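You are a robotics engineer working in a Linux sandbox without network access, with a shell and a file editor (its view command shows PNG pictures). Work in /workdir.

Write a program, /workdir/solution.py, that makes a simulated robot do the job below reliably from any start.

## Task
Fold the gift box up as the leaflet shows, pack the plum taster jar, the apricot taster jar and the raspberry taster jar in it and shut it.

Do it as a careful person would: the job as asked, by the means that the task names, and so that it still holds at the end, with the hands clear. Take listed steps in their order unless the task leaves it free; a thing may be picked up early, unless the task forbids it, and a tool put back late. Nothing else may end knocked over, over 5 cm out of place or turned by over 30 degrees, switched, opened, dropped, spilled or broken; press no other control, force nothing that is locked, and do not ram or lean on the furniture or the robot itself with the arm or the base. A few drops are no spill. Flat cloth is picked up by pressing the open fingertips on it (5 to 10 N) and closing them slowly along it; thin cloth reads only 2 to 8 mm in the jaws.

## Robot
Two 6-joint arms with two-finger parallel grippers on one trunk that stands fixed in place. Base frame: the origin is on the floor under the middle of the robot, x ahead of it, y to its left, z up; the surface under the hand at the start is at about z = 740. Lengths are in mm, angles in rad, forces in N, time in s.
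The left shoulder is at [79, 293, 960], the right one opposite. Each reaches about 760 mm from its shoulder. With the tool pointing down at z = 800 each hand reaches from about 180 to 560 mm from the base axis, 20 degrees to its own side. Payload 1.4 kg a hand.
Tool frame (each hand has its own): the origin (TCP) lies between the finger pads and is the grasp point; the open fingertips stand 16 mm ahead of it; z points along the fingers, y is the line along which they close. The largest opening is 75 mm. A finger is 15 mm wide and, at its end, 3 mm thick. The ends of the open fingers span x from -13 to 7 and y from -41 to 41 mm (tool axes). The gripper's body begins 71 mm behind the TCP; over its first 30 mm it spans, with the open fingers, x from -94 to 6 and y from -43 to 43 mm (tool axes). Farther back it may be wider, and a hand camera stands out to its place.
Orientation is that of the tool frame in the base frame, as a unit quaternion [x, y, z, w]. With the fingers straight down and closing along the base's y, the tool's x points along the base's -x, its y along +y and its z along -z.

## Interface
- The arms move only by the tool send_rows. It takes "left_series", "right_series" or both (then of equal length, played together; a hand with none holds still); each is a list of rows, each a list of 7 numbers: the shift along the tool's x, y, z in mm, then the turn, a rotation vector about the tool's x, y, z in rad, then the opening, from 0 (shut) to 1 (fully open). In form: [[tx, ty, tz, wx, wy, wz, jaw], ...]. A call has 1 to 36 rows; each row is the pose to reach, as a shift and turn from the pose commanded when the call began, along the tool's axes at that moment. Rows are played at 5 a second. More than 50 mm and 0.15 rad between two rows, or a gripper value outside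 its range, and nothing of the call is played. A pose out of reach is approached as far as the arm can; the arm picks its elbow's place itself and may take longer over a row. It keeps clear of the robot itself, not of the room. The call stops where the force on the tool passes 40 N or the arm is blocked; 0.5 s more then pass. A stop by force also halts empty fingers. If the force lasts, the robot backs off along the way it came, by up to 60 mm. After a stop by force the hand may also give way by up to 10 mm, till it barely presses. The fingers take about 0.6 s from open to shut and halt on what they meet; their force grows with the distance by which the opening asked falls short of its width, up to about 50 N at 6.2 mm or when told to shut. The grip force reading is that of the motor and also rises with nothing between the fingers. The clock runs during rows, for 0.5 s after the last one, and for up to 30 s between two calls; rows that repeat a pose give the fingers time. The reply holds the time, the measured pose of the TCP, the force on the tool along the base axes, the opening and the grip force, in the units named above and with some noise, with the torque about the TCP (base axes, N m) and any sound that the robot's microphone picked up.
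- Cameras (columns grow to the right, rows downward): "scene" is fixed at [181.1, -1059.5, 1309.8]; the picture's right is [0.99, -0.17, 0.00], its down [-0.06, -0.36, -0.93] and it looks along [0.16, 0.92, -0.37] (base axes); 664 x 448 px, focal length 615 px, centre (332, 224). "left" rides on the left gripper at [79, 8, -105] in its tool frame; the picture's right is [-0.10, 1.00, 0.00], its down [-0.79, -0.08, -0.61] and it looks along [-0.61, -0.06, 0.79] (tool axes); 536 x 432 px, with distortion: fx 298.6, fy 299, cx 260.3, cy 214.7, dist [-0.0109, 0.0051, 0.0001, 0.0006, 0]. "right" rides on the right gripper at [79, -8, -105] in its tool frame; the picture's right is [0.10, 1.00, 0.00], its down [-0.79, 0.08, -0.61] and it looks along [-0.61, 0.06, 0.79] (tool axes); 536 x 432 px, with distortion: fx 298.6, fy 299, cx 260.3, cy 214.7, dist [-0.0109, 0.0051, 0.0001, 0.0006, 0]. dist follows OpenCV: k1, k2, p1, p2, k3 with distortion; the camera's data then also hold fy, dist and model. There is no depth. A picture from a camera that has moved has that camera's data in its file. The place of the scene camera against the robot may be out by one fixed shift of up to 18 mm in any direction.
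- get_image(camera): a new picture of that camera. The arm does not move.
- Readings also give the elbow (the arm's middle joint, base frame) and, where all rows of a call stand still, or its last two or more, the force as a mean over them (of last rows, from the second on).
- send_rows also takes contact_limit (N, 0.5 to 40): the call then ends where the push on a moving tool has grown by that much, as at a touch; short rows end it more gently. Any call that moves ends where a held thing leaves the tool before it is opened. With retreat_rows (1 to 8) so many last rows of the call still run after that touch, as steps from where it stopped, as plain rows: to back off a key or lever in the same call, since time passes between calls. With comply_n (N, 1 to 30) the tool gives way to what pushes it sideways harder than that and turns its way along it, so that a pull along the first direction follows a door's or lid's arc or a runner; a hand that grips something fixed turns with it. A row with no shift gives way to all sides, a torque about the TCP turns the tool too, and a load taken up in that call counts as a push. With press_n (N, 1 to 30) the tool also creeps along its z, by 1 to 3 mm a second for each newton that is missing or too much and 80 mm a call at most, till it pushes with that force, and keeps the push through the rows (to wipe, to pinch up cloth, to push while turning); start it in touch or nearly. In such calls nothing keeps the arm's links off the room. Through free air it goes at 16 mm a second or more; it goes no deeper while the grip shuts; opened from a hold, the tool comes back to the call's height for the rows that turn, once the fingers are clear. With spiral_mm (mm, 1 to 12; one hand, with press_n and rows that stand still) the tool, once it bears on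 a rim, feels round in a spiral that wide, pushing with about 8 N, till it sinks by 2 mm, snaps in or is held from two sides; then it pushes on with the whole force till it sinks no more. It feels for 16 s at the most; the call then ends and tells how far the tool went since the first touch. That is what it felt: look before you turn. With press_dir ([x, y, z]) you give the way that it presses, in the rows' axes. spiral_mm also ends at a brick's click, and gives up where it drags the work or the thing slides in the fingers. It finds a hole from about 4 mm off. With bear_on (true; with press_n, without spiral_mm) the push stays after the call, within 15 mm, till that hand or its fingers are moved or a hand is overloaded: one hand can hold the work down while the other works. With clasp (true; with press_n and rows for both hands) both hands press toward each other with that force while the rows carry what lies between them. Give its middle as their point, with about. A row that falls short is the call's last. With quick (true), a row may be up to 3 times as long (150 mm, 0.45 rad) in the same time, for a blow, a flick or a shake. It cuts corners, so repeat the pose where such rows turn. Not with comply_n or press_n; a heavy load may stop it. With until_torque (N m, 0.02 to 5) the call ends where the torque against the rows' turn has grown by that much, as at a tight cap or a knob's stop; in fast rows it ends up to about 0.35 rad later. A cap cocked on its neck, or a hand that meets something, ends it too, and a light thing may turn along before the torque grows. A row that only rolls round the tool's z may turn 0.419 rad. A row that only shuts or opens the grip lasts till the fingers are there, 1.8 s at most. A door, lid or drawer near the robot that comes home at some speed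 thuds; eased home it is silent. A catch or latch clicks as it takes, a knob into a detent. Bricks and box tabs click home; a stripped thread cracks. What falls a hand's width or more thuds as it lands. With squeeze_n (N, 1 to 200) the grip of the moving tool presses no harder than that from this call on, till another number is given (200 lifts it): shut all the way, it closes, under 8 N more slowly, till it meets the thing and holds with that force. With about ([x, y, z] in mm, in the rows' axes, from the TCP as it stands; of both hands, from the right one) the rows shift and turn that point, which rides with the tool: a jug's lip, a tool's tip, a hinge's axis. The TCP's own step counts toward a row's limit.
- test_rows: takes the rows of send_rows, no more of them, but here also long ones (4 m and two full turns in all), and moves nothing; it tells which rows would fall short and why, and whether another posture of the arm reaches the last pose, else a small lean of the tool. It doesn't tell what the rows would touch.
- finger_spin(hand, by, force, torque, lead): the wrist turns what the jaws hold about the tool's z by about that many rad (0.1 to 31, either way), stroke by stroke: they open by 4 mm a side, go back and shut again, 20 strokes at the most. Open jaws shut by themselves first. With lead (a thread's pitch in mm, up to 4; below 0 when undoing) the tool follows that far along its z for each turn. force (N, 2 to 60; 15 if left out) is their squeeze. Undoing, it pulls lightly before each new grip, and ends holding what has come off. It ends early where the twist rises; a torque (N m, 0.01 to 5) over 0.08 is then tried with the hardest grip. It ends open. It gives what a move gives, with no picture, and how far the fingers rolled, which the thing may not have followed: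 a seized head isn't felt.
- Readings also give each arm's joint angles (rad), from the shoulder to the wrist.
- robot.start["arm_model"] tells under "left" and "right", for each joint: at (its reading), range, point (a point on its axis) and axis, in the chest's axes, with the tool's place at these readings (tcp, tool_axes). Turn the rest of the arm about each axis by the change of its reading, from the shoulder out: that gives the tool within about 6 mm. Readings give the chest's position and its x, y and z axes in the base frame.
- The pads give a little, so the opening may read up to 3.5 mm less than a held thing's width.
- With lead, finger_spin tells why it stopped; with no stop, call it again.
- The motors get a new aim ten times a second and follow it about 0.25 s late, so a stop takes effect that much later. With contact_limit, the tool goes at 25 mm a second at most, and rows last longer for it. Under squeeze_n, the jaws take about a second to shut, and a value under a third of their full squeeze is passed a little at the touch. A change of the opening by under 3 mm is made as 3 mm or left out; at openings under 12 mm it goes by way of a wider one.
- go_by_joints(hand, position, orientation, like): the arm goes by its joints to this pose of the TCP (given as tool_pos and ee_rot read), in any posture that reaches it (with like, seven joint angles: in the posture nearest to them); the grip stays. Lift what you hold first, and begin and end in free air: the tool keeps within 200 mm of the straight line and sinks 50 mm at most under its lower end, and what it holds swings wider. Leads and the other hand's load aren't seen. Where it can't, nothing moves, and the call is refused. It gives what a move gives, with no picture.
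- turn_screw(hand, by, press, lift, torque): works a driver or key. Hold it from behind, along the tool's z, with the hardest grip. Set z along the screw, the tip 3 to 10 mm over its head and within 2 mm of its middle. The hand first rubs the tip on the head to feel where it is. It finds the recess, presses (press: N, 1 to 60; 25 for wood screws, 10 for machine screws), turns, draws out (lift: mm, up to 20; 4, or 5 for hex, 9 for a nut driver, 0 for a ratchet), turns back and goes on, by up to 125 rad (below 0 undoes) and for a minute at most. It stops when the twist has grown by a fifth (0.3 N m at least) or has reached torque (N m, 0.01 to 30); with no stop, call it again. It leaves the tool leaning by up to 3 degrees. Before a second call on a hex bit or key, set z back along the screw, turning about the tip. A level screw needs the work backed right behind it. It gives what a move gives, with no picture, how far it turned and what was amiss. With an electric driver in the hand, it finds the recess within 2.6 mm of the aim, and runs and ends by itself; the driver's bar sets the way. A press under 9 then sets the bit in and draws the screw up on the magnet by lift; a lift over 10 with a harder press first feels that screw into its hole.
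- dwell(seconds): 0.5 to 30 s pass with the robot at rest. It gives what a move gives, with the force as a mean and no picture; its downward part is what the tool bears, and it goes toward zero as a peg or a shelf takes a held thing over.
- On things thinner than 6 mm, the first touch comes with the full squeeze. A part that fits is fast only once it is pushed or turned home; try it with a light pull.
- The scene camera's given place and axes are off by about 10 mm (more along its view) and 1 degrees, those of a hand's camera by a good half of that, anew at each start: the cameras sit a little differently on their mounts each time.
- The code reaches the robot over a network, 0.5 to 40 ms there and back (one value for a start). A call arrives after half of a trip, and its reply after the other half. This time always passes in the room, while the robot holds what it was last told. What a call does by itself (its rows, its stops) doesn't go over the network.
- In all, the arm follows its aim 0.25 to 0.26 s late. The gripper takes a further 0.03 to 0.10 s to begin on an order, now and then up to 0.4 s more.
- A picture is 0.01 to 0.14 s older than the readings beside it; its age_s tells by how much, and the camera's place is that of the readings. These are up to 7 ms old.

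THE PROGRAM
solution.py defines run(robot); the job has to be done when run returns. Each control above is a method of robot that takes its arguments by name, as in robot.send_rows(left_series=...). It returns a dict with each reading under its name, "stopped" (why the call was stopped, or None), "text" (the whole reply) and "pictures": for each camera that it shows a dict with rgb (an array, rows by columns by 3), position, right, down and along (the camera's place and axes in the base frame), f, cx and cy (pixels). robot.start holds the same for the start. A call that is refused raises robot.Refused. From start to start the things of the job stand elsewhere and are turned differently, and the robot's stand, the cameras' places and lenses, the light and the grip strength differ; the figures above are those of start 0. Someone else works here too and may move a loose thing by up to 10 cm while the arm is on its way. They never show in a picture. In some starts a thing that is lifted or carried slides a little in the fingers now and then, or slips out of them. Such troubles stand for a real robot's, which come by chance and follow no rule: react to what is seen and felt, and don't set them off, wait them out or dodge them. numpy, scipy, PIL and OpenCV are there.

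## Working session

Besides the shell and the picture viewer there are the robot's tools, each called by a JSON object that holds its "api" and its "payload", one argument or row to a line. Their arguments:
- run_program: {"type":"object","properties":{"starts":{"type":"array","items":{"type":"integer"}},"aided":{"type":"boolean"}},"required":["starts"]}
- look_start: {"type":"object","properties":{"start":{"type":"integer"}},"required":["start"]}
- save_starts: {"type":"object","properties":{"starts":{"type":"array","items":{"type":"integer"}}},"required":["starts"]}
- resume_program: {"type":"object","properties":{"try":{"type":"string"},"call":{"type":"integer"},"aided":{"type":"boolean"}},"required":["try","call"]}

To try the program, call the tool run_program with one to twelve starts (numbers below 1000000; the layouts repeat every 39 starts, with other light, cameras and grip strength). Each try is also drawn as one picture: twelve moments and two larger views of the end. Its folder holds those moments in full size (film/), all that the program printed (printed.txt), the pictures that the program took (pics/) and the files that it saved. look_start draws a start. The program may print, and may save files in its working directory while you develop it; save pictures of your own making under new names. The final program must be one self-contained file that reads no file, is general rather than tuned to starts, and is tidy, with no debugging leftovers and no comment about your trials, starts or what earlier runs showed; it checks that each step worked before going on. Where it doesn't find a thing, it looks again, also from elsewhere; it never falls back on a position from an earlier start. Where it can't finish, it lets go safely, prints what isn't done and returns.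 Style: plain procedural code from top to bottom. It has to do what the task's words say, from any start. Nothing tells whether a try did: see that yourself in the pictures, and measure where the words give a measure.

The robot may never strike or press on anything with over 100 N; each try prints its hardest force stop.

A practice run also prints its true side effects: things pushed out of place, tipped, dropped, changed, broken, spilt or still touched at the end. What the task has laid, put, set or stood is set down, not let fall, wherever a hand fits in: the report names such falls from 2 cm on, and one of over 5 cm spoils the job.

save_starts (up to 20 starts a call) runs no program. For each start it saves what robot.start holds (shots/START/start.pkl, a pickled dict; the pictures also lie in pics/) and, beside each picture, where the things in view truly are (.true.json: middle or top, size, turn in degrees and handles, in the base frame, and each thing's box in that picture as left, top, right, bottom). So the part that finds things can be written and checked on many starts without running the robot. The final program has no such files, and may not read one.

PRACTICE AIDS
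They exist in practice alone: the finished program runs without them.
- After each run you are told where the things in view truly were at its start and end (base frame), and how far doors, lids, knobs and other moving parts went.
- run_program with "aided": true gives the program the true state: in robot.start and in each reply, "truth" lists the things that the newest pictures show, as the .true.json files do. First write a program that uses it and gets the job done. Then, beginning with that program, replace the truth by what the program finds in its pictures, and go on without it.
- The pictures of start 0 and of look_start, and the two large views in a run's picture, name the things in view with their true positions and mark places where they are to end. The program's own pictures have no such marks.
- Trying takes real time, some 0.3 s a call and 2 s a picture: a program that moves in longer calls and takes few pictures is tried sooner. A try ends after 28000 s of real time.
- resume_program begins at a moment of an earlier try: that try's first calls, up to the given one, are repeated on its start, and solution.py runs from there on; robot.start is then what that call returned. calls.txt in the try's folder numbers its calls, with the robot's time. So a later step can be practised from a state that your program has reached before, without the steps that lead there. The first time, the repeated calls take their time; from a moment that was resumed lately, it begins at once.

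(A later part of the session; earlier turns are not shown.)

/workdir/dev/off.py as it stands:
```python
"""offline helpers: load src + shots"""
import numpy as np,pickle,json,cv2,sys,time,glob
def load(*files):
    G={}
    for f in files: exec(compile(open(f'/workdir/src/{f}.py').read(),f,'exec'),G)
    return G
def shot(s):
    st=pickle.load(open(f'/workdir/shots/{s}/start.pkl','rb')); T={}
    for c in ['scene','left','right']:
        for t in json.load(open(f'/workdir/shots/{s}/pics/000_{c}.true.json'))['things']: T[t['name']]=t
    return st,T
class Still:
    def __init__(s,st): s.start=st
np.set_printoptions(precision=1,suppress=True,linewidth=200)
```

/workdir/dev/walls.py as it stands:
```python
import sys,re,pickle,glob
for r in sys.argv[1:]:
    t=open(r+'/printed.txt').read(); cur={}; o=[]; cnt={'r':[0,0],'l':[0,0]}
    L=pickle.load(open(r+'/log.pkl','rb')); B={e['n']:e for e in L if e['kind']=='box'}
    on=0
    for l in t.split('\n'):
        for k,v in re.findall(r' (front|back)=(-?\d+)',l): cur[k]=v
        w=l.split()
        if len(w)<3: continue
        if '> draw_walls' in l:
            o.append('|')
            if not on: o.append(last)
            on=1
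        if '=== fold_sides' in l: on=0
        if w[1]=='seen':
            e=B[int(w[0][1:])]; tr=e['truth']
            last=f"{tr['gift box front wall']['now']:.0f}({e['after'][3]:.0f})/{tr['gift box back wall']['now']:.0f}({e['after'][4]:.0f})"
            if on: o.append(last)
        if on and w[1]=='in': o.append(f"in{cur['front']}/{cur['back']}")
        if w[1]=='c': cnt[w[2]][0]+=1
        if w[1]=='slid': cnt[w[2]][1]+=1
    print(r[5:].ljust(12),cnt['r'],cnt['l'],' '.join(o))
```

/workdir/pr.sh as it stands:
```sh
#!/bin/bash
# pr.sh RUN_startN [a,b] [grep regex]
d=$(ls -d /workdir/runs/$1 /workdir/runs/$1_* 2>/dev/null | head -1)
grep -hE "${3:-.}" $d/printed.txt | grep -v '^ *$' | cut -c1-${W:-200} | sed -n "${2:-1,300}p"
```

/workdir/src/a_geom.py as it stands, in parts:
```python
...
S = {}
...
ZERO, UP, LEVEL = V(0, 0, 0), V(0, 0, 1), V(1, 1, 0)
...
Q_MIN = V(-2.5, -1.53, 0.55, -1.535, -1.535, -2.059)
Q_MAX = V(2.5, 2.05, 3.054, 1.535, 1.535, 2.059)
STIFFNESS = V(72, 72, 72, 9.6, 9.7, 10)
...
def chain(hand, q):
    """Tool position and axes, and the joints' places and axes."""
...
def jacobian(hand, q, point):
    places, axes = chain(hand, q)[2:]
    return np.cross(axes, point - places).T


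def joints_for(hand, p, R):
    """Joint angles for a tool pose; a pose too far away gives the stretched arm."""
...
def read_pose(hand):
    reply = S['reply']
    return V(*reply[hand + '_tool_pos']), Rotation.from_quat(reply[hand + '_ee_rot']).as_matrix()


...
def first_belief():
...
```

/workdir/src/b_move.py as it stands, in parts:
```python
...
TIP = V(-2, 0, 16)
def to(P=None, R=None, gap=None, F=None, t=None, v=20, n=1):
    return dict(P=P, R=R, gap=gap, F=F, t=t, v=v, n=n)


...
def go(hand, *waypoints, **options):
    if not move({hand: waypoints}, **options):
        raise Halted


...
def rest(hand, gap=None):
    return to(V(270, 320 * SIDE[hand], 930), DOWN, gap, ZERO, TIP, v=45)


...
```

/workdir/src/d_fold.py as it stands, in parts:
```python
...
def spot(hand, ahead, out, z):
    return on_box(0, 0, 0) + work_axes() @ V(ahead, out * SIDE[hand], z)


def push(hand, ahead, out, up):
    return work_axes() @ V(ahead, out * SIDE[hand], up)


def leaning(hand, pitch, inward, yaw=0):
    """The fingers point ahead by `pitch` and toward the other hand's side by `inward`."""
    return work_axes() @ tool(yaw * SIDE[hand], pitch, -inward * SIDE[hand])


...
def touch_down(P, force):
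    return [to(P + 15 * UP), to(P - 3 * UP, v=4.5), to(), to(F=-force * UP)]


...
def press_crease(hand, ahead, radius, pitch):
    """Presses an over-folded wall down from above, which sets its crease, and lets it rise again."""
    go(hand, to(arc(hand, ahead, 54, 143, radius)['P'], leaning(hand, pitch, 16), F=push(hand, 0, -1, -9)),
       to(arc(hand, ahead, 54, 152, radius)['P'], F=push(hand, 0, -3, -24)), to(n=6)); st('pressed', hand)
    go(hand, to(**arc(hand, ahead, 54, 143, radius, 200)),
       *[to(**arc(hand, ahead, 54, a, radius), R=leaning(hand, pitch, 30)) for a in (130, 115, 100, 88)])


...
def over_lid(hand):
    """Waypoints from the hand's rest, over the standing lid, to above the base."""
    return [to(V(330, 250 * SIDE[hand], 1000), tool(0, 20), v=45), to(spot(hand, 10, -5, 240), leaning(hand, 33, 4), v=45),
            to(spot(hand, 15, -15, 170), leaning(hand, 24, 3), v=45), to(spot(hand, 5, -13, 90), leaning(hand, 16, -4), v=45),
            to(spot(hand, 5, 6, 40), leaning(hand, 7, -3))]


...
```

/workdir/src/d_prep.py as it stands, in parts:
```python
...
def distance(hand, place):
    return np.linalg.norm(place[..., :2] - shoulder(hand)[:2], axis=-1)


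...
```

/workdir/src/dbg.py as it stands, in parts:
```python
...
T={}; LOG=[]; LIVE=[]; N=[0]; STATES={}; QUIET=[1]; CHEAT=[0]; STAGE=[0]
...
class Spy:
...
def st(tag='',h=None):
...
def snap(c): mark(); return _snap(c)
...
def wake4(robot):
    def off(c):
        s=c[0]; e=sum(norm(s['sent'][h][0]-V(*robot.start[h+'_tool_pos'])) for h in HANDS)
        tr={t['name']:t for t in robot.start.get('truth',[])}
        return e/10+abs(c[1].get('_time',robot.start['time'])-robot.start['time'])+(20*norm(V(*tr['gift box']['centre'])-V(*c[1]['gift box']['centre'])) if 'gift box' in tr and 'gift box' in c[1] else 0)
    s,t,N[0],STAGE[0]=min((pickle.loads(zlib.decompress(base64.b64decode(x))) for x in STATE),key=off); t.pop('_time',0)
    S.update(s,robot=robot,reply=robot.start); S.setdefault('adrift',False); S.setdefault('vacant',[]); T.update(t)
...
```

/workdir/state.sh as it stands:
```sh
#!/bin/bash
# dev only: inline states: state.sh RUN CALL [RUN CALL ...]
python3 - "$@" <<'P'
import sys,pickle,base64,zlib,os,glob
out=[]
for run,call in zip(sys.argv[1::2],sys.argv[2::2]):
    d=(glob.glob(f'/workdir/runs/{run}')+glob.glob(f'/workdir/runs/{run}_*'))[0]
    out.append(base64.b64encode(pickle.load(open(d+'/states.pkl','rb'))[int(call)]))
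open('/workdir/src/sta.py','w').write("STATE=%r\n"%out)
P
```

```bash
cd /workdir && sed -i "s/if w\[1\]=='seen':/if w[1]=='seen' and int(w[0][1:])>100:/" dev/walls.py && python3 dev/walls.py runs/079_* runs/08[01]_*
```

```text
079_start15  [1, 1] [1, 1] | 77(77)/74(74) in92/86 in92/84 86(81)/84(83)
079_start18  [1, 1] [1, 1] | 78(79)/74(73) in92/87 in92/85 87(80)/85(84)
079_start20  [1, 1] [1, 1] | 78(78)/74(74) in93/84 in93/84 86(81)/83(83)
079_start21  [1, 1] [1, 1] | 78(77)/75(75) in92/87 in92/87 86(80)/86(85)
079_start23  [1, 1] [1, 1] | 80(80)/75(74) in88/90 in88/92 87(82)/86(85)
079_start24  [1, 1] [1, 1] | 78(79)/75(74) in92/85 in92/85 86(85)/83(82)
079_start25  [1, 1] [1, 1] | 80(80)/74(74) in92/90 in92/85 88(81)/85(84)
079_start26  [1, 1] [1, 1] | 79(79)/75(75) in89/91 in92/85 87(84)/85(84)
079_start27  [1, 1] [1, 1] | 77(77)/74(74) in91/85 in91/85 86(83)/84(83)
079_start28  [2, 4] [1, 2] | 78(78)/75(74) in93/83 in93/83 87(85)/84(83)
079_start29  [1, 1] [1, 1] | 79(79)/74(74) in92/83 in92/83 88(88)/82(82)
079_start30  [1, 1] [1, 1] | 78(78)/74(74) in88/89 in93/86 86(81)/86(85)
080_start0   [1, 1] [1, 1] | 81(80)/76(75) in92/85 in92/85 88(80)/84(83)
080_start19  [1, 3] [1, 1] | 73(72)/77(77) in78/93 in80/93 80(80)/90(89)
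080_start20  [1, 1] [1, 1] | 79(79)/74(75) in91/91 in93/85 87(82)/85(84)
080_start27  [1, 1] [1, 1] | 78(78)/74(74) in93/83 in93/83 86(82)/83(82)
080_start31  [1, 1] [1, 1] | 79(80)/73(72) in92/83 in92/83 87(80)/83(82)
080_start32  [1, 1] [1, 1] | 78(78)/74(73) in92/86 in92/86 86(80)/84(83)
080_start33  [1, 1] [1, 1] | 78(78)/75(74) in89/90 in92/85 86(81)/85(84)
080_start34  [1, 1] [1, 1] | 77(77)/73(73) in87/86 in85/93 85(82)/86(85)
080_start35  [1, 1] [1, 1] | 79(79)/74(74) in89/90 in93/85 86(79)/84(84)
080_start36  [1, 1] [1, 2] | 78(77)/75(74) in91/88 in91/85 86(85)/85(84)
080_start37  [1, 1] [1, 1] | 78(78)/74(73) in88/89 in93/85 86(82)/85(84)
080_start38  [1, 1] [1, 1] | 78(78)/74(74) in92/83 in92/83 87(80)/83(82)
081_start40  [1, 1] [1, 1] | 80(80)/74(73) in93/80 in93/80 88(79)/80(79) | in93/86 in93/84 88(79)/84(83)
081_start41  [16, 55] [0, 0] | 72(72)/74(74) in88/87 in80/93 80(80)/86(85)
081_start42  [1, 1] [1, 1] | 79(78)/75(74) in88/90 in93/85 86(80)/85(84)
081_start44  [1, 1] [1, 1] | 77(77)/74(74) in89/88 in86/92 86(85)/86(86)
081_start46  [1, 1] [1, 1] | 79(79)/74(73) in92/84 in92/84 87(79)/82(81) | in92/85 in92/83 87(79)/83(82)
081_start50  [1, 1] [1, 1] | 80(80)/74(74) in92/92 in92/84 88(87)/84(83)
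081_start52  [1, 2] [1, 1] | 78(78)/75(75) in92/83 in92/83 86(80)/82(82)
081_start56  [1, 2] [1, 1] | 80(80)/74(73) in92/82 in92/82 88(80)/81(80)
081_start58  [1, 1] [1, 1] | 79(79)/74(74) in88/91 in93/86 87(84)/86(85)
081_start61  [1, 1] [1, 1] | 78(78)/73(72) in87/88 in93/84 87(80)/84(83)
081_start64  [2, 4] [1, 2] | 79(79)/75(74) in92/82 in92/82 87(79)/81(81)
081_start68  [1, 1] [1, 1] | 79(79)/74(73) in93/83 in93/83 87(81)/82(82)
```

```bash
cd /workdir && ./pr.sh 081_start41 1,500 | sed -n '/=== fold_sides/,$p' | cut -c1-170 | grep -vE 'pinch [0-9]|open ' | sed -E 's/ [apr]jar=\[[^]]*\](t[0-9]+)?//g' | head -42; ./pr.sh 080_start19 1,500 | sed -n '/=== fold_sides/,$p' | cut -c1-170 | grep -vE 'pinch [0-9]|open ' | sed -E 's/ [apr]jar=\[[^]]*\](t[0-9]+)?//g' | sed -n '6,16p'
```

```text
#254 === fold_sides t=518 real=601
#254 > r raise_side
#255 hold l tip[-47 -13 2] err[-2 -5 2] op0
#256 under r tip[198 0 1] err[2 0 -1] op40
#257 97 r tip[98 -1 94] err[-2 -1 1] op40 back=84 rbe=87 ro=78 rt=7 ri=30
#263 seen 823 de[-1.5 -0 -0.1] lfe-14 lt+4 li-10 rfe-7 rt+5 ri-8 GROSS | rbe=84 ro=36 rt=1 ri=20
#264 > r roll_side
#265 hold l tip[-47 -13 2] err[-2 -5 2] op0
#267 ridge r tip[84 -9 50] err[1 -7 -3] op34 rfe=108 rbe=125 ro=93 rt=71 ri=28
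#269 c r tip[82 -2 24] err[0 0 2] op19 back=82 rfe=89 rbe=89 ro=89 rt=62 ri=104
#274 slid r tip[98 -7 20] err[3 -11 -13] op9
#279 slid r tip[98 -12 13] err[3 -16 -20] op9 front=82 rt=65 ri=115
#284 slid r tip[98 -15 13] err[3 -19 -20] op9 rt=66 ri=114
#289 slid r tip[98 -15 13] err[3 -19 -20] op9 box=[412 -32 -90] rt=64 ri=115
#293 back r tip[87 -7 55] err[5 -5 -3] op31 box=[412 -31 -90] front=80 ro=86 rt=40 ri=87
#294 set r tip[81 -9 42] err[1 -7 -9] op44 ro=84 rt=46 ri=84
#295 c r tip[83 -10 16] err[1 -8 -6] op20 box=[412 -32 -90] front=82 ro=90 rt=57 ri=111
#297 slid r tip[98 -16 13] err[3 -20 -20] op9 rt=65 ri=115
#302 slid r tip[98 -13 18] err[3 -17 -15] op9
#307 slid r tip[98 -14 13] err[3 -18 -20] op9 rt=63 ri=116
#312 slid r tip[99 -12 20] err[4 -16 -13] op9 ri=118
#319 back r tip[85 -6 56] err[3 -4 -2] op32 front=80 rt=40 ri=82
#320 set r tip[81 -9 44] err[1 -7 -7] op42 ro=85 rt=53 ri=78
#321 c r tip[83 -10 16] err[1 -8 -6] op20 ro=90 rt=56 ri=111
#323 slid r tip[99 -16 13] err[4 -20 -20] op9 rt=63 ri=117
#328 slid r tip[99 -13 19] err[4 -17 -14] op9 rt=62 ri=118
#340 slid r tip[98 -8 20] err[3 -12 -13] op9 rt=62 ri=118
#344 back r tip[85 -5 57] err[3 -3 -1] op31 front=80 rt=39 ri=84
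#345 set r tip[80 -9 42] err[0 -7 -9] op44 ro=84 rt=44 ri=86
#352 seen 792 de[-1.1 1.2 0.1] lfe-15 lbe+5 lt+4 li-10 rfe-8 rt+20 ri-35 GROSS | box=[413 -32 -90] rfe=86 rbe=84 ro=52 rt=38 ri=72
#355 > r roll_side
#356 hold l tip[-49 -13 1] err[-4 -5 1] op0
#358 ridge r tip[85 -18 45] err[2 -16 -8] op35 rfe=89 rbe=89 ro=87 rt=64 ri=77
#359 c r tip[83 -10 17] err[1 -8 -5] op20 ro=90 rt=56 ri=111
#364 slid r tip[99 -14 20] err[4 -18 -13] op9 rt=61 ri=118
#369 slid r tip[98 -15 13] err[3 -19 -20] op9 box=[413 -32 -89] rt=63 ri=117
#374 slid r tip[99 -13 20] err[4 -17 -13] op9 ri=118
#381 back r tip[86 -6 56] err[4 -4 -2] op31 rt=39 ri=85
#382 set r tip[81 -11 42] err[1 -9 -9] op44 ro=84 rt=44
#383 c r tip[83 -10 17] err[1 -8 -5] op20 ro=89 rt=56 ri=111
#388 slid r tip[99 -16 13] err[4 -20 -20] op9 front=82 rt=63 ri=117
#393 slid r tip[99 -11 20] err[4 -15 -13] op9 rt=62 ri=118
#263 seen 806 de[-2.1 -0 1 ] lt+4 li-8 rfe-7 rt+6 ri-9 GROSS | rbe=85 ro=35 rt=1 ri=20
#264 > r roll_side
#265 hold l tip[-46 -13 2] err[-1 -5 2] op0
#267 ridge r tip[83 -12 49] err[0 -10 -4] op35 rfe=95 rbe=90 ro=90 rt=76 ri=46
#268 c r tip[82 -6 21] err[0 -4 -1] op20 front=82 rfe=89 rt=78 ri=88
#270 slid r tip[98 -13 15] err[3 -17 -18] op9 rt=77 ri=104
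#278 slid r tip[97 -11 16] err[2 -15 -17] op9 rt=80 ri=101
#286 slid r tip[97 -11 16] err[2 -15 -17] op9 front=87 rt=81 ri=100 SOUND click, click
#289 back r tip[85 -2 55] err[3 0 -3] op30 back=88 rt=78
#290 set r tip[79 -11 42] err[-1 -9 -9] op45 rt=95 ri=86
#296 seen 861 de[-1.9 -0.1 1 ] lt+4 li-8 rfe-10 rbe-7 rt-3 | tuck=12
```

```bash
cd /workdir && cat src/on.py src/x16.py; cat > src/x1.py <<'E'

def job(robot):
    wake4(robot); hand,other='right','left'
    st('start',hand); st('start',other)
    go(other,to(F=ZERO)); st('F0',other); st('',hand)
    for w in over_lid(other)[::-1][:3]:
        go(other,w); st('up',other); st('',hand); snap('scene')
E
./state.sh 081_start41 172; ./mk2 dbg sta x1
```

```text
def job(robot):
    wake4(robot); go_on(STAGE[0])
def job(robot):
    wake4(robot)
    S['packed']=seated(jars_in_box(survey())); print(S['packed'])
    for seat in list(SEATS)[1:]+list(SEATS)[:1]:
        S['packed']=seated(jars_in_box(attempt(reseat,S['packed'][seat],seat))); print(S['packed'])
    go_on(8)
```

{"api": "resume_program", "payload": {
  "try": "081_start41",
  "call": 172,
  "aided": true
}}

```text
start 41: the program ran to its end; ended at 317 s after 7 calls; force stops 0; side effects: gift box front is still touched; picture: runs/082_start41/film.png
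truly, at the start (base frame, mm): gift box middle [417.0, -24.0, 741.0], turned -61.0 degrees; plum taster jar middle [490.0, 249.0, 758.0], turned -83.0 degrees; gift box inside top [420.0, -22.0, 743.0], turned -61.0 degrees; apricot taster jar middle [570.0, 197.0, 758.0], turned -153.0 degrees; raspberry taster jar middle [475.0, -300.0, 758.0], turned -170.0 degrees; gift box front wall middle [346.0, -64.0, 741.0], turned to 0.0 degrees (shut 90.0, open 0.0); gift box right front ear middle [405.0, -167.0, 741.0], turned to -0.0 degrees (shut 90.0, open 0.0); gift box right outer wall middle [479.0, -134.0, 741.0], turned to -0.0 degrees (shut 90.0, open 0.0); gift box left front ear middle [289.0, 39.0, 741.0], turned to -0.0 degrees (shut 90.0, open 0.0); gift box right wall top middle [494.0, -161.0, 741.0], turned to 0.0 degrees (shut 90.0, open 0.0); gift box right inner wall middle [509.0, -187.0, 741.0], turned to 0.0 degrees (shut 90.0, open 0.0); gift box left outer wall middle [355.0, 85.0, 741.0], turned to -0.0 degrees (shut 90.0, open 0.0); gift box back wall middle [488.0, 16.0, 741.0], turned to -0.0 degrees (shut 90.0, open 0.0); gift box right back ear middle [545.0, -88.0, 741.0], turned to 0.0 degrees (shut 90.0, open 0.0); gift box left wall top middle [340.0, 112.0, 741.0], turned to 0.0 degrees (shut 90.0, open 0.0); gift box left inner wall middle [325.0, 139.0, 741.0], turned to 0.0 degrees (shut 90.0, open 0.0)
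truly, at the end (base frame, mm): gift box middle [386.0, -33.0, 741.0], turned -2.0 degrees; plum taster jar middle [496.0, 418.0, 758.0], turned -62.0 degrees; apricot taster jar middle [396.0, 463.0, 758.0], turned -117.0 degrees; raspberry taster jar middle [442.0, -424.0, 758.0], turned 157.0 degrees; gift box front wall middle [385.0, -65.0, 758.0], turned to 143.2 degrees (shut 90.0, open 0.0); gift box tuck flap middle [389.0, 31.0, 924.0], turned to 14.6 degrees (shut 90.0, open 0.0); gift box back wall middle [388.0, 23.0, 769.0], turned to 84.7 degrees (shut 90.0, open 0.0); gift box left front ear middle [268.0, -66.0, 762.0], turned to -14.8 degrees (shut 90.0, open 0.0); gift box lid middle [389.0, 31.0, 849.0], turned to 0.3 degrees (shut 90.0, open 0.0); gift box left outer wall middle [261.0, -29.0, 742.0], turned to 0.3 degrees (shut 90.0, open 0.0); gift box left back ear middle [271.0, 33.0, 767.0], turned to -13.1 degrees (shut 90.0, open 0.0); gift box right front ear middle [503.0, -74.0, 762.0], turned to -14.8 degrees (shut 90.0, open 0.0); gift box left lid wing middle [282.0, 34.0, 849.0], turned to 0.5 degrees (shut 90.0, open 0.0); gift box left wall top middle [230.0, -28.0, 742.0], turned to -0.0 degrees (shut 90.0, open 0.0); gift box right lid wing middle [496.0, 27.0, 849.0], turned to 0.4 degrees (shut 90.0, open 0.0); gift box right outer wall middle [512.0, -37.0, 742.0], turned to 0.0 degrees (shut 90.0, open 0.0)
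truly, parts that move: gift box front wall turns from 90 (shut) to 0 (open) degrees: 0 at the start, 0 to 143.2 on the way, 143.2 at the end; gift box right front ear turns from 90 (shut) to 0 (open) degrees: -0 at the start, -16.2 to 0.6 on the way, -14.8 at the end; gift box right outer wall turns from 90 (shut) to 0 (open) degrees: -0 at the start, -0 to 0.9 on the way, 0 at the end; gift box left front ear turns from 90 (shut) to 0 (open) degrees: -0 at the start, -16.2 to 0.5 on the way, -14.8 at the end; gift box right wall top turns from 90 (shut) to 0 (open) degrees: 0 at the start, 0 to 0 on the way, -0 at the end; gift box right inner wall turns from 90 (shut) to 0 (open) degrees: 0 at the start, 0 to 0 on the way, -0 at the end; gift box left outer wall turns from 90 (shut) to 0 (open) degrees: -0 at the start, -0.2 to 0.3 on the way, 0.3 at the end; gift box back wall turns from 90 (shut) to 0 (open) degrees: -0 at the start, -0.1 to 149.6 on the way, 84.7 at the end
```

```bash
cd /workdir; ./pr.sh 082_start41 | cut -c1-150
```

```text
#172 start r tip[-18 -23 26] err[8 -6 1] op19 box=[387 -35 -2] front=141 back=86 tuck=15 lfe=-12 lbe=-13 rfe=-12 rbe=-13 pjar=[496 418 758] ajar=[396 
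#172 start l tip[3 8 -1] err[-2 1 -1] op0
#173 F0 l tip[4 6 4] err[-1 -1 4] op0 lfe=-16 rfe=-16
#173 r tip[-18 -23 25] err[8 -5 1] op19
#174 up l tip[5 6 38] err[0 0 -2] op0 box=[386 -33 -2] front=143
#174 r tip[-19 -21 24] err[7 -3 0] op19
#176 up l tip[4 -13 90] err[-1 0 0] op0
#176 r tip[-19 -21 24] err[7 -3 0] op19
#178 up l tip[14 -15 168] err[-1 0 -2] op0
#178 r tip[-19 -21 24] err[7 -3 0] op19
#179 end real=485
```

```bash
cd /workdir && cat > src/x1.py <<'E'

def job(robot):
    wake4(robot); hand,other='right','left'
    st('start',hand); st('start',other)
    W=over_lid(other)[::-1]
    go(other,to(F=ZERO),*W[:2]); st('up',other); st('',hand)
    for w in W[2:]+[rest(other)]:
        go(other,w); st('up',other); st('',hand)
    press_crease(hand, -26, 46, 8)
E
./mk2 dbg sta x1
```

```text
(no output)
```

{"api": "resume_program", "payload": {
  "try": "081_start41",
  "call": 172,
  "aided": true
}}

```text
start 41: the program ran to its end; ended at 327 s after 7 calls; force stops 0; side effects: none; picture: runs/083_start41/film.png
truly, at the start (base frame, mm): gift box middle [417.0, -24.0, 741.0], turned -61.0 degrees; plum taster jar middle [490.0, 249.0, 758.0], turned -83.0 degrees; gift box inside top [420.0, -22.0, 743.0], turned -61.0 degrees; apricot taster jar middle [570.0, 197.0, 758.0], turned -153.0 degrees; raspberry taster jar middle [475.0, -300.0, 758.0], turned -170.0 degrees; gift box front wall middle [346.0, -64.0, 741.0], turned to 0.0 degrees (shut 90.0, open 0.0); gift box right front ear middle [405.0, -167.0, 741.0], turned to -0.0 degrees (shut 90.0, open 0.0); gift box right outer wall middle [479.0, -134.0, 741.0], turned to -0.0 degrees (shut 90.0, open 0.0); gift box left front ear middle [289.0, 39.0, 741.0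], turned to -0.0 degrees (shut 90.0, open 0.0); gift box right wall top middle [494.0, -161.0, 741.0], turned to 0.0 degrees (shut 90.0, open 0.0); gift box right inner wall middle [509.0, -187.0, 741.0], turned to 0.0 degrees (shut 90.0, open 0.0); gift box left outer wall middle [355.0, 85.0, 741.0], turned to -0.0 degrees (shut 90.0, open 0.0); gift box back wall middle [488.0, 16.0, 741.0], turned to -0.0 degrees (shut 90.0, open 0.0); gift box right back ear middle [545.0, -88.0, 741.0], turned to 0.0 degrees (shut 90.0, open 0.0); gift box left wall top middle [340.0, 112.0, 741.0], turned to 0.0 degrees (shut 90.0, open 0.0); gift box left inner wall middle [325.0, 139.0, 741.0], turned to 0.0 degrees (shut 90.0, open 0.0)
truly, at the end (base frame, mm): gift box middle [385.0, 22.0, 742.0], turned -8.0 degrees; gift box inside top [386.0, 26.0, 743.0], turned -8.0 degrees; raspberry taster jar middle [442.0, -424.0, 758.0], turned 157.0 degrees; gift box front wall middle [377.0, -36.0, 768.0], turned to 80.0 degrees (shut 90.0, open 0.0); gift box left front ear middle [259.0, -21.0, 767.0], turned to -2.5 degrees (shut 90.0, open 0.0); gift box right front ear middle [494.0, -54.0, 767.0], turned to -2.5 degrees (shut 90.0, open 0.0); gift box left outer wall middle [260.0, 39.0, 741.0], turned to -0.1 degrees (shut 90.0, open 0.0); gift box back wall middle [393.0, 80.0, 769.0], turned to 79.1 degrees (shut 90.0, open 0.0); gift box left wall top middle [230.0, 44.0, 741.0], turned to -0.1 degrees (shut 90.0, open 0.0); gift box right outer wall middle [510.0, 4.0, 742.0], turned to 0.1 degrees (shut 90.0, open 0.0); gift box lid middle [395.0, 95.0, 847.0], turned to 0.0 degrees (shut 90.0, open 0.0); gift box left back ear middle [277.0, 102.0, 766.0],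 turned to -13.1 degrees (shut 90.0, open 0.0); gift box left lid wing middle [289.0, 110.0, 848.0], turned to 0.5 degrees (shut 90.0, open 0.0); gift box left inner wall middle [200.0, 48.0, 741.0], turned to -0.0 degrees (shut 90.0, open 0.0); gift box right wall top middle [540.0, 0.0, 742.0], turned to -0.0 degrees (shut 90.0, open 0.0); gift box right back ear middle [511.0, 69.0, 766.0], turned to -13.1 degrees (shut 90.0, open 0.0)
truly, parts that move: gift box front wall turns from 90 (shut) to 0 (open) degrees: 0 at the start, 0 to 141 on the way, 80 at the end; gift box right front ear turns from 90 (shut) to 0 (open) degrees: -0 at the start, -11.7 to -0 on the way, -2.5 at the end; gift box right outer wall turns from 90 (shut) to 0 (open) degrees: -0 at the start, -0 to 0.3 on the way, 0.1 at the end; gift box left front ear turns from 90 (shut) to 0 (open) degrees: -0 at the start, -11.7 to -0 on the way, -2.5 at the end; gift box right wall top turns from 90 (shut) to 0 (open) degrees: 0 at the start, 0 to 0 on the way, -0 at the end; gift box right inner wall turns from 90 (shut) to 0 (open) degrees: 0 at the start, 0 to 0 on the way, 0 at the end; gift box left outer wall turns from 90 (shut) to 0 (open) degrees: -0 at the start, -0.1 to 0.1 on the way, -0.1 at the end; gift box back wall turns from 90 (shut) to 0 (open) degrees: -0 at the start, -0 to 85.7 on the way, 79.1 at the end
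```

```bash
cd /workdir && ./pr.sh 083_start41 | cut -c1-150
```

```text
#172 start r tip[-18 -23 26] err[8 -6 1] op19 box=[387 -35 -2] front=141 back=86 tuck=15 lfe=-12 lbe=-13 rfe=-12 rbe=-13 rjar=[442 -424 758] pjar=[496
#172 start l tip[3 8 -1] err[-2 1 -1] op0
#173 up l tip[4 -12 88] err[-1 1 -2] op0 box=[384 -23 -4] front=138 back=84 lfe=-6 rfe=-6
#173 r tip[-24 -20 20] err[2 -2 -4] op19
#174 up l tip[14 -15 168] err[-1 0 -2] op0 box=[384 -22 -4]
#174 r tip[-24 -20 20] err[2 -2 -4] op19
#175 up l tip[9 -4 239] err[-1 1 -1] op0
#175 r tip[-24 -20 20] err[2 -2 -4] op19
#176 up l tip[-66 285 260] err[0 1 0] op0
#176 r tip[-24 -20 20] err[2 -2 -4] op19
#177 up l tip[-130 352 189] err[-1 0 -1] op0
#177 r tip[-24 -20 20] err[2 -2 -5] op20
#178 pressed r tip[-51 -36 -3] err[-25 -22 -27] op20 box=[379 13 -10] front=82 back=80 lfe=-2 rfe=-2
#179 end real=39 box=[385 22 -8] front=80
```

```bash
cd /workdir && cat > src/x1.py <<'E'

def job(robot):
    wake4(robot); hand,other='right','left'
    st('start',hand); st('start',other)
    go(hand,to(F=push(hand,0,-2,-14)),to()); st('more',hand)
    W=over_lid(other)[::-1]
    go(other,to(F=ZERO),*W[:2]); st('up',other); st('',hand)
    go(other,*W[2:],rest(other))
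    press_crease(hand, -26, 46, 8)
E
./mk2 dbg sta x1
```

```text
(no output)
```

{"api": "resume_program", "payload": {
  "try": "081_start41",
  "call": 172,
  "aided": true
}}

```text
start 41: the program ran to its end; ended at 327 s after 5 calls; force stops 0; side effects: none; picture: runs/084_start41/film.png
truly, at the start (base frame, mm): gift box middle [417.0, -24.0, 741.0], turned -61.0 degrees; plum taster jar middle [490.0, 249.0, 758.0], turned -83.0 degrees; gift box inside top [420.0, -22.0, 743.0], turned -61.0 degrees; apricot taster jar middle [570.0, 197.0, 758.0], turned -153.0 degrees; raspberry taster jar middle [475.0, -300.0, 758.0], turned -170.0 degrees; gift box front wall middle [346.0, -64.0, 741.0], turned to 0.0 degrees (shut 90.0, open 0.0); gift box right front ear middle [405.0, -167.0, 741.0], turned to -0.0 degrees (shut 90.0, open 0.0); gift box right outer wall middle [479.0, -134.0, 741.0], turned to -0.0 degrees (shut 90.0, open 0.0); gift box left front ear middle [289.0, 39.0, 741.0], turned to -0.0 degrees (shut 90.0, open 0.0); gift box right wall top middle [494.0, -161.0, 741.0], turned to 0.0 degrees (shut 90.0, open 0.0); gift box right inner wall middle [509.0, -187.0, 741.0], turned to 0.0 degrees (shut 90.0, open 0.0); gift box left outer wall middle [355.0, 85.0, 741.0], turned to -0.0 degrees (shut 90.0, open 0.0); gift box back wall middle [488.0, 16.0, 741.0], turned to -0.0 degrees (shut 90.0, open 0.0); gift box right back ear middle [545.0, -88.0, 741.0], turned to 0.0 degrees (shut 90.0, open 0.0); gift box left wall top middle [340.0, 112.0, 741.0], turned to 0.0 degrees (shut 90.0, open 0.0); gift box left inner wall middle [325.0, 139.0, 741.0], turned to 0.0 degrees (shut 90.0, open 0.0)
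truly, at the end (base frame, mm): gift box middle [382.0, -18.0, 741.0], turned -4.0 degrees; gift box inside top [382.0, -14.0, 743.0], turned -4.0 degrees; raspberry taster jar middle [442.0, -424.0, 758.0], turned 157.0 degrees; gift box front wall middle [378.0, -73.0, 769.0], turned to 89.3 degrees (shut 90.0, open 0.0); gift box left front ear middle [260.0, -71.0, 768.0], turned to -17.5 degrees (shut 90.0, open 0.0); gift box back wall middle [386.0, 38.0, 769.0], turned to 84.1 degrees (shut 90.0, open 0.0); gift box left outer wall middle [256.0, -9.0, 742.0], turned to 0.0 degrees (shut 90.0, open 0.0); gift box right front ear middle [495.0, -88.0, 768.0], turned to -17.5 degrees (shut 90.0, open 0.0); gift box lid middle [387.0, 46.0, 848.0], turned to 0.2 degrees (shut 90.0, open 0.0); gift box left wall top middle [225.0, -7.0, 742.0], turned to -0.1 degrees (shut 90.0, open 0.0); gift box left lid wing middle [280.0, 54.0, 849.0], turned to 0.5 degrees (shut 90.0, open 0.0); gift box left back ear middle [269.0, 52.0, 767.0], turned to -13.1 degrees (shut 90.0, open 0.0); gift box right outer wall middle [508.0, -27.0, 742.0], turned to 0.0 degrees (shut 90.0, open 0.0); gift box tuck flap middle [387.0, 48.0, 924.0], turned to 14.6 degrees (shut 90.0, open 0.0); gift box left inner wall middle [195.0, -5.0, 742.0], turned to -0.0 degrees (shut 90.0, open 0.0); gift box right lid wing middle [493.0, 38.0, 849.0], turned to 0.4 degrees (shut 90.0, open 0.0)
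truly, parts that move: gift box front wall turns from 90 (shut) to 0 (open) degrees: 0 at the start, 0 to 151.7 on the way, 89.3 at the end; gift box right front ear turns from 90 (shut) to 0 (open) degrees: -0 at the start, -37.8 to -0 on the way, -17.5 at the end; gift box right outer wall turns from 90 (shut) to 0 (open) degrees: -0 at the start, -0 to -0 on the way, 0 at the end; gift box left front ear turns from 90 (shut) to 0 (open) degrees: -0 at the start, -37.8 to -0 on the way, -17.5 at the end; gift box right wall top turns from 90 (shut) to 0 (open) degrees: 0 at the start, 0 to 0 on the way, -0 at the end; gift box right inner wall turns from 90 (shut) to 0 (open) degrees: 0 at the start, 0 to 0 on the way, 0 at the end; gift box left outer wall turns from 90 (shut) to 0 (open) degrees: -0 at the start, -0.1 to -0 on the way, 0 at the end; gift box back wall turns from 90 (shut) to 0 (open) degrees: -0 at the start, -0 to 85.7 on the way, 84.1 at the end
```

```bash
cd /workdir && ./pr.sh 084_start41 | cut -c1-150
```

```text
#172 start r tip[-18 -23 26] err[8 -6 1] op19 box=[387 -35 -2] front=141 back=86 tuck=15 lfe=-12 lbe=-13 rfe=-12 rbe=-13 rjar=[442 -424 758] pjar=[496
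#172 start l tip[3 8 -1] err[-2 1 -1] op0
#173 more r tip[-20 -22 21] err[6 -4 -4] op19 front=145 lfe=-23 rfe=-23
#174 up l tip[4 -13 87] err[-1 0 -3] op0 front=148 lfe=-28 rfe=-28
#174 r tip[-21 -22 18] err[5 -4 -7] op19
#176 pressed r tip[-22 -18 18] err[4 -4 -7] op20 front=152 lfe=-38 rfe=-38
#177 end real=39 box=[382 -18 -4] front=89 back=84 lfe=-18 rfe=-18
```

```bash
cd /workdir && cat > /tmp/q.py <<'E'
exec(open('dev/off.py').read())
G=load('a_geom','b_move','c_see','d_prep','d_fold','e_side','f_lid'); globals().update(G)
first_belief()
for x,y in ((387,35),(396,55),(397,63),(409,41),(410,59),(410,20),(410,10),(420,10),(400,20)):
    S['x'][:3]=x,y,180
    h='right'
    for pitch in (2,8):
        P=spot(h,5,7,0); R=leaning(h,pitch,-1)
        q=joints_for(h,P-R@TIP,R); give=jacobian(h,q,P).T@(-23*UP)/1000/STIFFNESS
        qq=q+give; p,RR=chain(h,np.clip(qq,Q_MIN,Q_MAX))[:2]
        print(x,y,pitch,'d',round(float(distance(h,P))),np.round(q*100),np.round(qq*100),'cmd',(p+RR@TIP-P))
E
python3 /tmp/q.py; ./pr.sh 081_start58 1,500 | sed -n '/> fold_front/,/=== turn/p' | cut -c1-170 | sed -E 's/ [apr]jar=\[[^]]*\](t[0-9]+)?//g' | head -20;  ./pr.sh 080_start19 1,500 | sed -n '/> fold_front/,/=== turn/p' | cut -c1-170 | sed -E 's/ [apr]jar=\[[^]]*\](t[0-9]+)?//g' | head -24
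```

```text
387 35 2 d 467 [ 73. 110. 104.  98.  -4. -73.] [ 73. 124. 111.  92.  -9. -73.] cmd [-26.8 -36.7 -76.8]
387 35 8 d 467 [ 76. 101. 122.  83. -11. -75.] [ 76. 115. 129.  81. -13. -76.] cmd [-40.5 -43.8 -73.6]
396 55 2 d 487 [ 75. 122.  81. 110.  -4. -75.] [ 75. 137.  88. 104.  -9. -75.] cmd [-27.2 -38.3 -83.7]
396 55 8 d 487 [ 78. 110. 103.  92. -11. -77.] [ 78. 125. 111.  90. -13. -77.] cmd [-41.  -45.8 -80.5]
397 63 2 d 494 [ 76. 126.  72. 115.  -4. -76.] [ 76. 141.  79. 108.  -9. -76.] cmd [-26.9 -38.9 -86. ]
397 63 8 d 494 [ 79. 113.  97.  96. -11. -78.] [ 79. 128. 104.  94. -13. -78.] cmd [-40.8 -46.5 -82.7]
409 41 2 d 487 [ 71. 122.  81. 110.  -4. -71.] [ 71. 137.  88. 103.  -9. -71.] cmd [-28.4 -36.6 -83.6]
409 41 8 d 487 [ 74. 110. 104.  91. -11. -73.] [ 74. 125. 111.  90. -13. -73.] cmd [-42.8 -44.  -80.3]
410 59 2 d 500 [ 74. 133.  59. 121.  -4. -74.] [ 74. 148.  66. 115.  -9. -74.] cmd [-27.6 -37.8 -88.3]
410 59 8 d 500 [ 76. 117.  89.  99. -11. -76.] [ 76. 132.  97.  97. -13. -76.] cmd [-42.3 -45.7 -84.9]
410 20 2 d 473 [ 68. 114.  96. 102.  -4. -68.] [ 68. 128. 103.  95.  -8. -68.] cmd [-29.  -34.5 -79. ]
410 20 8 d 473 [ 71. 103. 116.  85. -10. -70.] [ 71. 118. 123.  83. -12. -70.] cmd [-43.5 -41.6 -75.8]
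410 10 2 d 467 [ 66. 111. 103.  99.  -4. -66.] [ 66. 125. 110.  92.  -8. -67.] cmd [-29.1 -33.5 -76.9]
410 10 8 d 467 [ 69. 101. 122.  82. -10. -68.] [ 69. 115. 129.  80. -12. -69.] cmd [-43.8 -40.5 -73.6]
420 10 2 d 474 [ 65. 115.  95. 103.  -4. -65.] [ 65. 129. 101.  96.  -8. -65.] cmd [-29.9 -33.2 -79.4]
420 10 8 d 474 [ 68. 104. 115.  85. -10. -67.] [ 68. 118. 123.  83. -12. -67.] cmd [-44.9 -40.3 -76.1]
400 20 2 d 466 [ 69. 110. 104.  98.  -4. -69.] [ 69. 124. 111.  91.  -8. -69.] cmd [-28.1 -34.8 -76.5]
400 20 8 d 466 [ 72. 100. 123.  82. -10. -71.] [ 72. 114. 130.  80. -12. -71.] cmd [-42.4 -41.8 -73.3]
#157 > fold_front_wall l
#158 hold r tip[31 33 0] err[36 26 0] op0 box=[415 47 -180] back=78
#159 under l tip[29 -101 0] err[3 -1 -1] op40
#160 140 l tip[26 -52 -1] err[0 -35 -25] op21 box=[416 35 -176] tilt=1 front=35
#162 alone l tip[31 -29 0] err[5 -12 -25] op20 box=[422 29 -169] tilt=8 front=20 back=76 lbe=-13
#163 pressed l tip[31 -27 -1] err[5 -13 -26] op20 box=[418 6 -176] tilt=2 front=63
#169 seen 458 de[-0.2 -1 -0.1] rfe-10 rbe+5 GROSS | box=[413 -9 -179] tilt=0 front=32 back=78
#172 > fold_front_wall l
#173 hold r tip[-1 6 0] err[4 -1 0] op0
#174 under l tip[27 -100 2] err[1 0 0] op40 box=[413 -9 -180]
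#175 140 l tip[13 -26 26] err[-13 -9 2] op19 box=[413 -9 -179] front=140 lfe=-11 rfe=-11
#176 alone l tip[15 -21 25] err[-11 -4 0] op19 box=[411 -13 -179] front=143 lfe=-16 rfe=-16
#177 pressed l tip[18 -20 18] err[-8 -6 -6] op20 box=[411 -16 -178] front=148 lfe=-24 rfe=-24
#183 seen 481 de[-0.6 -1.8 0.6] rbe+5 | box=[404 -36 -175] front=83 lfe=-9 rfe=-9
#184 === turn_box t=352 real=438
#145 > fold_front_wall l
#146 ! r tip[65 61 0] err[0 0 0] op0 box=[406 52 -178] back=70 STOP row 36 (right hand): the arm was blocked (hand on something outside);
#146 HALT STOP row 36 (right hand): the arm was blocked (hand on something outside);
#154 seen 388 de[-2.1 -0.1 0.1] tuck-6 rfe-10 rbe+5 GROSS |
#157 > fold_back_wall r
#158 hold l tip[-21 -35 -1] err[-1 0 -1] op0
#159 140 r tip[11 16 32] err[1 -1 -3] op0 back=142 lbe=-19 rbe=-19
#160 alone r tip[12 17 30] err[2 0 -5] op0 back=144 lid=-1 lbe=-21 rbe=-21
#161 pressed r tip[15 14 21] err[5 2 -4] op0 back=153 lbe=-42 rbe=-42
#167 seen 453 de[-2.3 -0.5 0.7] lid-4 tuck+9 rfe-10 rbe+12 GROSS | box=[406 57 -179] back=90 lbe=-22 rbe=-22
#168 > fold_front_wall l
#169 ! r tip[31 37 4] err[0 0 0] op0 box=[405 56 -179] back=80 STOP row 24 (right hand): the force on the tool passed its limit at 40 N (
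#169 HALT STOP row 24 (right hand): the force on the tool passed its limit at 40 N (
#177 seen 426 de[-1.7 -0.7 0.8] back+4 lid-7 tuck+5 rfe-10 rbe+12 GROSS | box=[399 51 -179] back=77
#180 > fold_front_wall l
#181 hold r tip[1 9 0] err[6 2 0] op0
#182 under l tip[27 -103 0] err[1 -3 -2] op40
#183 140 l tip[12 -26 26] err[-14 -8 2] op19 box=[399 50 -179] front=141 lfe=-12 rfe=-12
#184 alone l tip[20 -21 20] err[-6 -3 -4] op19 box=[396 35 -177] front=138 lfe=-6 rfe=-6
#185 pressed l tip[43 -35 -2] err[17 -21 -27] op20 box=[394 -7 -167] front=80 lfe=-3 rfe=-3
#191 seen 487 de[-2.1 -0.8 0.7] lid-4 tuck+4 rfe-7 rbe+12 | box=[397 -13 -168]
#192 === turn_box t=366 real=427
```

```bash
cd /workdir && cat > src/x1.py <<'E'

def job(robot):
    wake4(robot); hand,other='left','right'
    go(other, to(gap=0), *over_lid(other), to(R=leaning(other, 2, -1))); st('over',other)
    W=touch_down(spot(other, 5, 7, 3), 23)
    go(other,*W[:3]); st('touch',other); snap('scene')
    for f in (4,8,12,16,20,23):
        go(other,to(F=-f*UP)); st(f"F{f} {S['reply']['right_wrist_force']} {S['reply']['right_joint angles']} {S['reply']['right_elbow']}",other)
    snap('scene'); snap('left')
E
./state.sh 081_start58 157; ./mk2 dbg sta x1
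```

```text
(no output)
```

{"api": "resume_program", "payload": {
  "try": "081_start58",
  "call": 157,
  "aided": true
}}

```text
start 58: the program ran to its end; ended at 288 s after 11 calls; force stops 0; side effects: gift box is still touched; picture: runs/085_start58/film.png
truly, at the start (base frame, mm): gift box middle [471.0, 159.0, 741.0], turned -104.0 degrees; plum taster jar middle [439.0, 356.0, 758.0], turned 5.0 degrees; gift box inside top [475.0, 158.0, 743.0], turned -104.0 degrees; apricot taster jar middle [630.0, 378.0, 758.0], turned -137.0 degrees; raspberry taster jar middle [529.0, -187.0, 758.0], turned 27.0 degrees; gift box right front ear middle [364.0, 64.0, 741.0], turned to -0.0 degrees (shut 90.0, open 0.0); gift box right inner wall middle [425.0, -23.0, 741.0], turned to 0.0 degrees (shut 90.0, open 0.0); gift box right wall top middle [432.0, 7.0, 741.0], turned to 0.0 degrees (shut 90.0, open 0.0); gift box right outer wall middle [440.0, 36.0, 741.0], turned to -0.0 degrees (shut 90.0, open 0.0); gift box front wall middle [393.0, 179.0, 741.0], turned to 0.0 degrees (shut 90.0, open 0.0); gift box left front ear middle [423.0, 293.0, 741.0], turned to -0.0 degrees (shut 90.0, open 0.0); gift box right back ear middle [519.0, 24.0, 741.0], turned to 0.0 degrees (shut 90.0, open 0.0); gift box left outer wall middle [503.0, 281.0, 741.0], turned to -0.0 degrees (shut 90.0, open 0.0); gift box left wall top middle [510.0, 310.0, 741.0], turned to 0.0 degrees (shut 90.0, open 0.0); gift box left inner wall middle [518.0, 340.0, 741.0], turned to 0.0 degrees (shut 90.0, open 0.0); gift box back wall middle [550.0, 138.0, 741.0], turned to -0.0 degrees (shut 90.0, open 0.0)
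truly, at the end (base frame, mm): gift box middle [411.0, 43.0, 741.0], turned -180.0 degrees; plum taster jar middle [441.0, 418.0, 758.0], turned 14.0 degrees; gift box inside top [411.0, 39.0, 743.0], turned -180.0 degrees; apricot taster jar middle [511.0, 500.0, 758.0], turned -121.0 degrees; gift box back wall middle [411.0, -16.0, 769.0], turned to 78.7 degrees (shut 90.0, open 0.0); gift box right back ear middle [294.0, -22.0, 766.0], turned to -15.1 degrees (shut 90.0, open 0.0); gift box lid middle [411.0, -32.0, 847.0], turned to -0.2 degrees (shut 90.0, open 0.0); gift box right outer wall middle [285.0, 43.0, 741.0], turned to -0.3 degrees (shut 90.0, open 0.0); gift box front wall middle [411.0, 124.0, 749.0], turned to 15.8 degrees (shut 90.0, open 0.0); gift box right lid wing middle [304.0, -32.0, 847.0], turned to 0.2 degrees (shut 90.0, open 0.0); gift box right wall top middle [254.0, 43.0, 741.0], turned to 0.5 degrees (shut 90.0, open 0.0); gift box right front ear middle [293.0, 122.0, 748.0], turned to 0.0 degrees (shut 90.0, open 0.0); gift box left back ear middle [529.0, -21.0, 766.0], turned to -15.1 degrees (shut 90.0, open 0.0); gift box left outer wall middle [537.0, 44.0, 742.0], turned to 0.1 degrees (shut 90.0, open 0.0); gift box left lid wing middle [518.0, -32.0, 848.0], turned to 0.3 degrees (shut 90.0, open 0.0); gift box right inner wall middle [224.0, 43.0, 741.0], turned to -0.0 degrees (shut 90.0, open 0.0)
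truly, parts that move: gift box right front ear turns from 90 (shut) to 0 (open) degrees: -0 at the start, -0 to 0.1 on the way, 0 at the end; gift box right inner wall turns from 90 (shut) to 0 (open) degrees: 0 at the start, 0 to 0 on the way, -0 at the end; gift box right wall top turns from 90 (shut) to 0 (open) degrees: 0 at the start, 0 to 0.7 on the way, 0.5 at the end; gift box right outer wall turns from 90 (shut) to 0 (open) degrees: -0 at the start, -0.3 to -0 on the way, -0.3 at the end; gift box front wall turns from 90 (shut) to 0 (open) degrees: 0 at the start, 0 to 44.1 on the way, 15.8 at the end; gift box left front ear turns from 90 (shut) to 0 (open) degrees: -0 at the start, -0.1 to 0.1 on the way, 0.1 at the end; gift box right back ear turns from 90 (shut) to 0 (open) degrees: 0 at the start, -30.5 to 0.2 on the way, -15.1 at the end; gift box left outer wall turns from 90 (shut) to 0 (open) degrees: -0 at the start, -0 to 0.3 on the way, 0.1 at the end
```

```bash
cd /workdir && W=260 ./pr.sh 085_start58; ls runs/085_start58/pics
```

```text
#158 over r tip[40 44 4] err[45 38 -36] op0 box=[407 40 -180] front=16 back=79 tuck=15 lbe=-15 rbe=-15 pjar=[441 418 758] ajar=[511 500 758] rjar=[529 -419 758]
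#159 touch r tip[19 26 3] err[24 19 3] op0 box=[411 43 -180]
#161 F4 [-2.7, -3.1, 11.6] [0.737, 1.337, 0.0, 0.559, 1.382, 1.651, 0.656] [264.9, -114.1, 1021.0] r tip[20 26 2] err[25 19 2] op0
#162 F8 [-2.3, -2.2, 13.1] [0.738, 1.358, 0.0, 0.52, 1.407, 1.653, 0.656] [266.0, -112.9, 1016.1] r tip[21 26 2] err[26 19 2] op0
#163 F12 [1.6, 0.7, 17.0] [0.737, 1.398, 0.0, 0.461, 1.457, 1.651, 0.654] [266.9, -112.0, 1005.0] r tip[25 30 -3] err[30 23 -3] op0
#164 F16 [-1.8, -2.2, 21.1] [0.737, 1.393, 0.0, 0.469, 1.447, 1.646, 0.653] [267.0, -112.0, 1007.0] r tip[24 28 -2] err[29 21 -2] op0
#165 F20 [-4.4, -3.0, 25.2] [0.737, 1.395, 0.0, 0.456, 1.449, 1.644, 0.653] [267.1, -111.9, 1005.8] r tip[22 26 0] err[27 19 0] op0
#166 F23 [-0.8, 0.1, 26.4] [0.738, 1.391, 0.0, 0.459, 1.445, 1.644, 0.653] [266.9, -112.0, 1007.0] r tip[22 26 0] err[27 19 0] op0
#168 end real=442
194_scene.json
194_scene.png
201_scene.json
201_scene.png
202_left.json
202_left.png
```

```bash
cd /workdir && cat > src/x1.py <<'E'

def job(robot):
    wake4(robot); hand,other='left','right'
    def show(tag):
        r=S['reply']; q=joints_for(other,*S['sent'][other]); qr=joints_for(other,*read_pose(other))
        st(f"{tag} sent{np.round(q*100)} read{np.round(qr*100)} {r['right_joint angles']} F{r['right_wrist_force']} M{r['right_moment']}",other)
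    for w in [to(gap=0), *over_lid(other), to(R=leaning(other, 2, -1))]:
        go(other,w); show('w')
    print(S['reply']['text']); snap('scene')
E
./mk2 dbg sta x1; sed -n '156,160p' runs/085_start58/calls.txt | cut -c1-300
```

```text
156 272.9 s get_image
157 276.1 s send_rows
158 281.6 s send_rows
159 283.5 s send_rows
160 283.5 s get_image
```

{"api": "resume_program", "payload": {
  "try": "081_start58",
  "call": 157,
  "aided": true
}}

```text
start 58: the program ran to its end; ended at 285 s after 8 calls; force stops 0; side effects: gift box is still touched; picture: runs/086_start58/film.png
truly, at the start (base frame, mm): gift box middle [471.0, 159.0, 741.0], turned -104.0 degrees; plum taster jar middle [439.0, 356.0, 758.0], turned 5.0 degrees; gift box inside top [475.0, 158.0, 743.0], turned -104.0 degrees; apricot taster jar middle [630.0, 378.0, 758.0], turned -137.0 degrees; raspberry taster jar middle [529.0, -187.0, 758.0], turned 27.0 degrees; gift box right front ear middle [364.0, 64.0, 741.0], turned to -0.0 degrees (shut 90.0, open 0.0); gift box right inner wall middle [425.0, -23.0, 741.0], turned to 0.0 degrees (shut 90.0, open 0.0); gift box right wall top middle [432.0, 7.0, 741.0], turned to 0.0 degrees (shut 90.0, open 0.0); gift box right outer wall middle [440.0, 36.0, 741.0], turned to -0.0 degrees (shut 90.0, open 0.0); gift box front wall middle [393.0, 179.0, 741.0], turned to 0.0 degrees (shut 90.0, open 0.0); gift box left front ear middle [423.0, 293.0, 741.0], turned to -0.0 degrees (shut 90.0, open 0.0); gift box right back ear middle [519.0, 24.0, 741.0], turned to 0.0 degrees (shut 90.0, open 0.0); gift box left outer wall middle [503.0, 281.0, 741.0], turned to -0.0 degrees (shut 90.0, open 0.0); gift box left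 wall top middle [510.0, 310.0, 741.0], turned to 0.0 degrees (shut 90.0, open 0.0); gift box left inner wall middle [518.0, 340.0, 741.0], turned to 0.0 degrees (shut 90.0, open 0.0); gift box back wall middle [550.0, 138.0, 741.0], turned to -0.0 degrees (shut 90.0, open 0.0)
truly, at the end (base frame, mm): gift box middle [405.0, 39.0, 741.0], turned -180.0 degrees; gift box inside top [406.0, 35.0, 743.0], turned -180.0 degrees; gift box back wall middle [406.0, -20.0, 769.0], turned to 80.4 degrees (shut 90.0, open 0.0); gift box right back ear middle [288.0, -27.0, 766.0], turned to -15.1 degrees (shut 90.0, open 0.0); gift box right outer wall middle [279.0, 38.0, 741.0], turned to -0.2 degrees (shut 90.0, open 0.0); gift box lid middle [406.0, -33.0, 847.0], turned to -0.1 degrees (shut 90.0, open 0.0); gift box right lid wing middle [299.0, -34.0, 848.0], turned to 0.2 degrees (shut 90.0, open 0.0); gift box front wall middle [405.0, 119.0, 749.0], turned to 15.8 degrees (shut 90.0, open 0.0); gift box right wall top middle [249.0, 37.0, 741.0], turned to 0.5 degrees (shut 90.0, open 0.0); gift box right front ear middle [286.0, 117.0, 749.0], turned to 0.0 degrees (shut 90.0, open 0.0); gift box left back ear middle [524.0, -25.0, 766.0], turned to -15.1 degrees (shut 90.0, open 0.0); gift box right inner wall middle [218.0, 37.0, 741.0], turned to -0.0 degrees (shut 90.0, open 0.0); gift box left outer wall middle [532.0, 40.0, 742.0], turned to 0.0 degrees (shut 90.0, open 0.0); gift box left lid wing middle [513.0, -33.0, 848.0], turned to 0.3 degrees (shut 90.0, open 0.0); gift box tuck flap middle [406.0, -40.0, 923.0], turned to 14.6 degrees (shut 90.0, open 0.0); gift box left front ear middle [523.0, 119.0, 749.0], turned to 0.0 degrees (shut 90.0,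 open 0.0)
truly, parts that move: gift box right front ear turns from 90 (shut) to 0 (open) degrees: -0 at the start, -0 to 0.1 on the way, 0 at the end; gift box right inner wall turns from 90 (shut) to 0 (open) degrees: 0 at the start, 0 to 0 on the way, -0 at the end; gift box right wall top turns from 90 (shut) to 0 (open) degrees: 0 at the start, 0 to 0.5 on the way, 0.5 at the end; gift box right outer wall turns from 90 (shut) to 0 (open) degrees: -0 at the start, -0.2 to -0 on the way, -0.2 at the end; gift box front wall turns from 90 (shut) to 0 (open) degrees: 0 at the start, 0 to 15.8 on the way, 15.8 at the end; gift box left front ear turns from 90 (shut) to 0 (open) degrees: -0 at the start, -0 to 0.1 on the way, 0 at the end; gift box right back ear turns from 90 (shut) to 0 (open) degrees: 0 at the start, -15.2 to 0 on the way, -15.1 at the end; gift box left outer wall turns from 90 (shut) to 0 (open) degrees: -0 at the start, -0 to 0.1 on the way, 0 at the end
```

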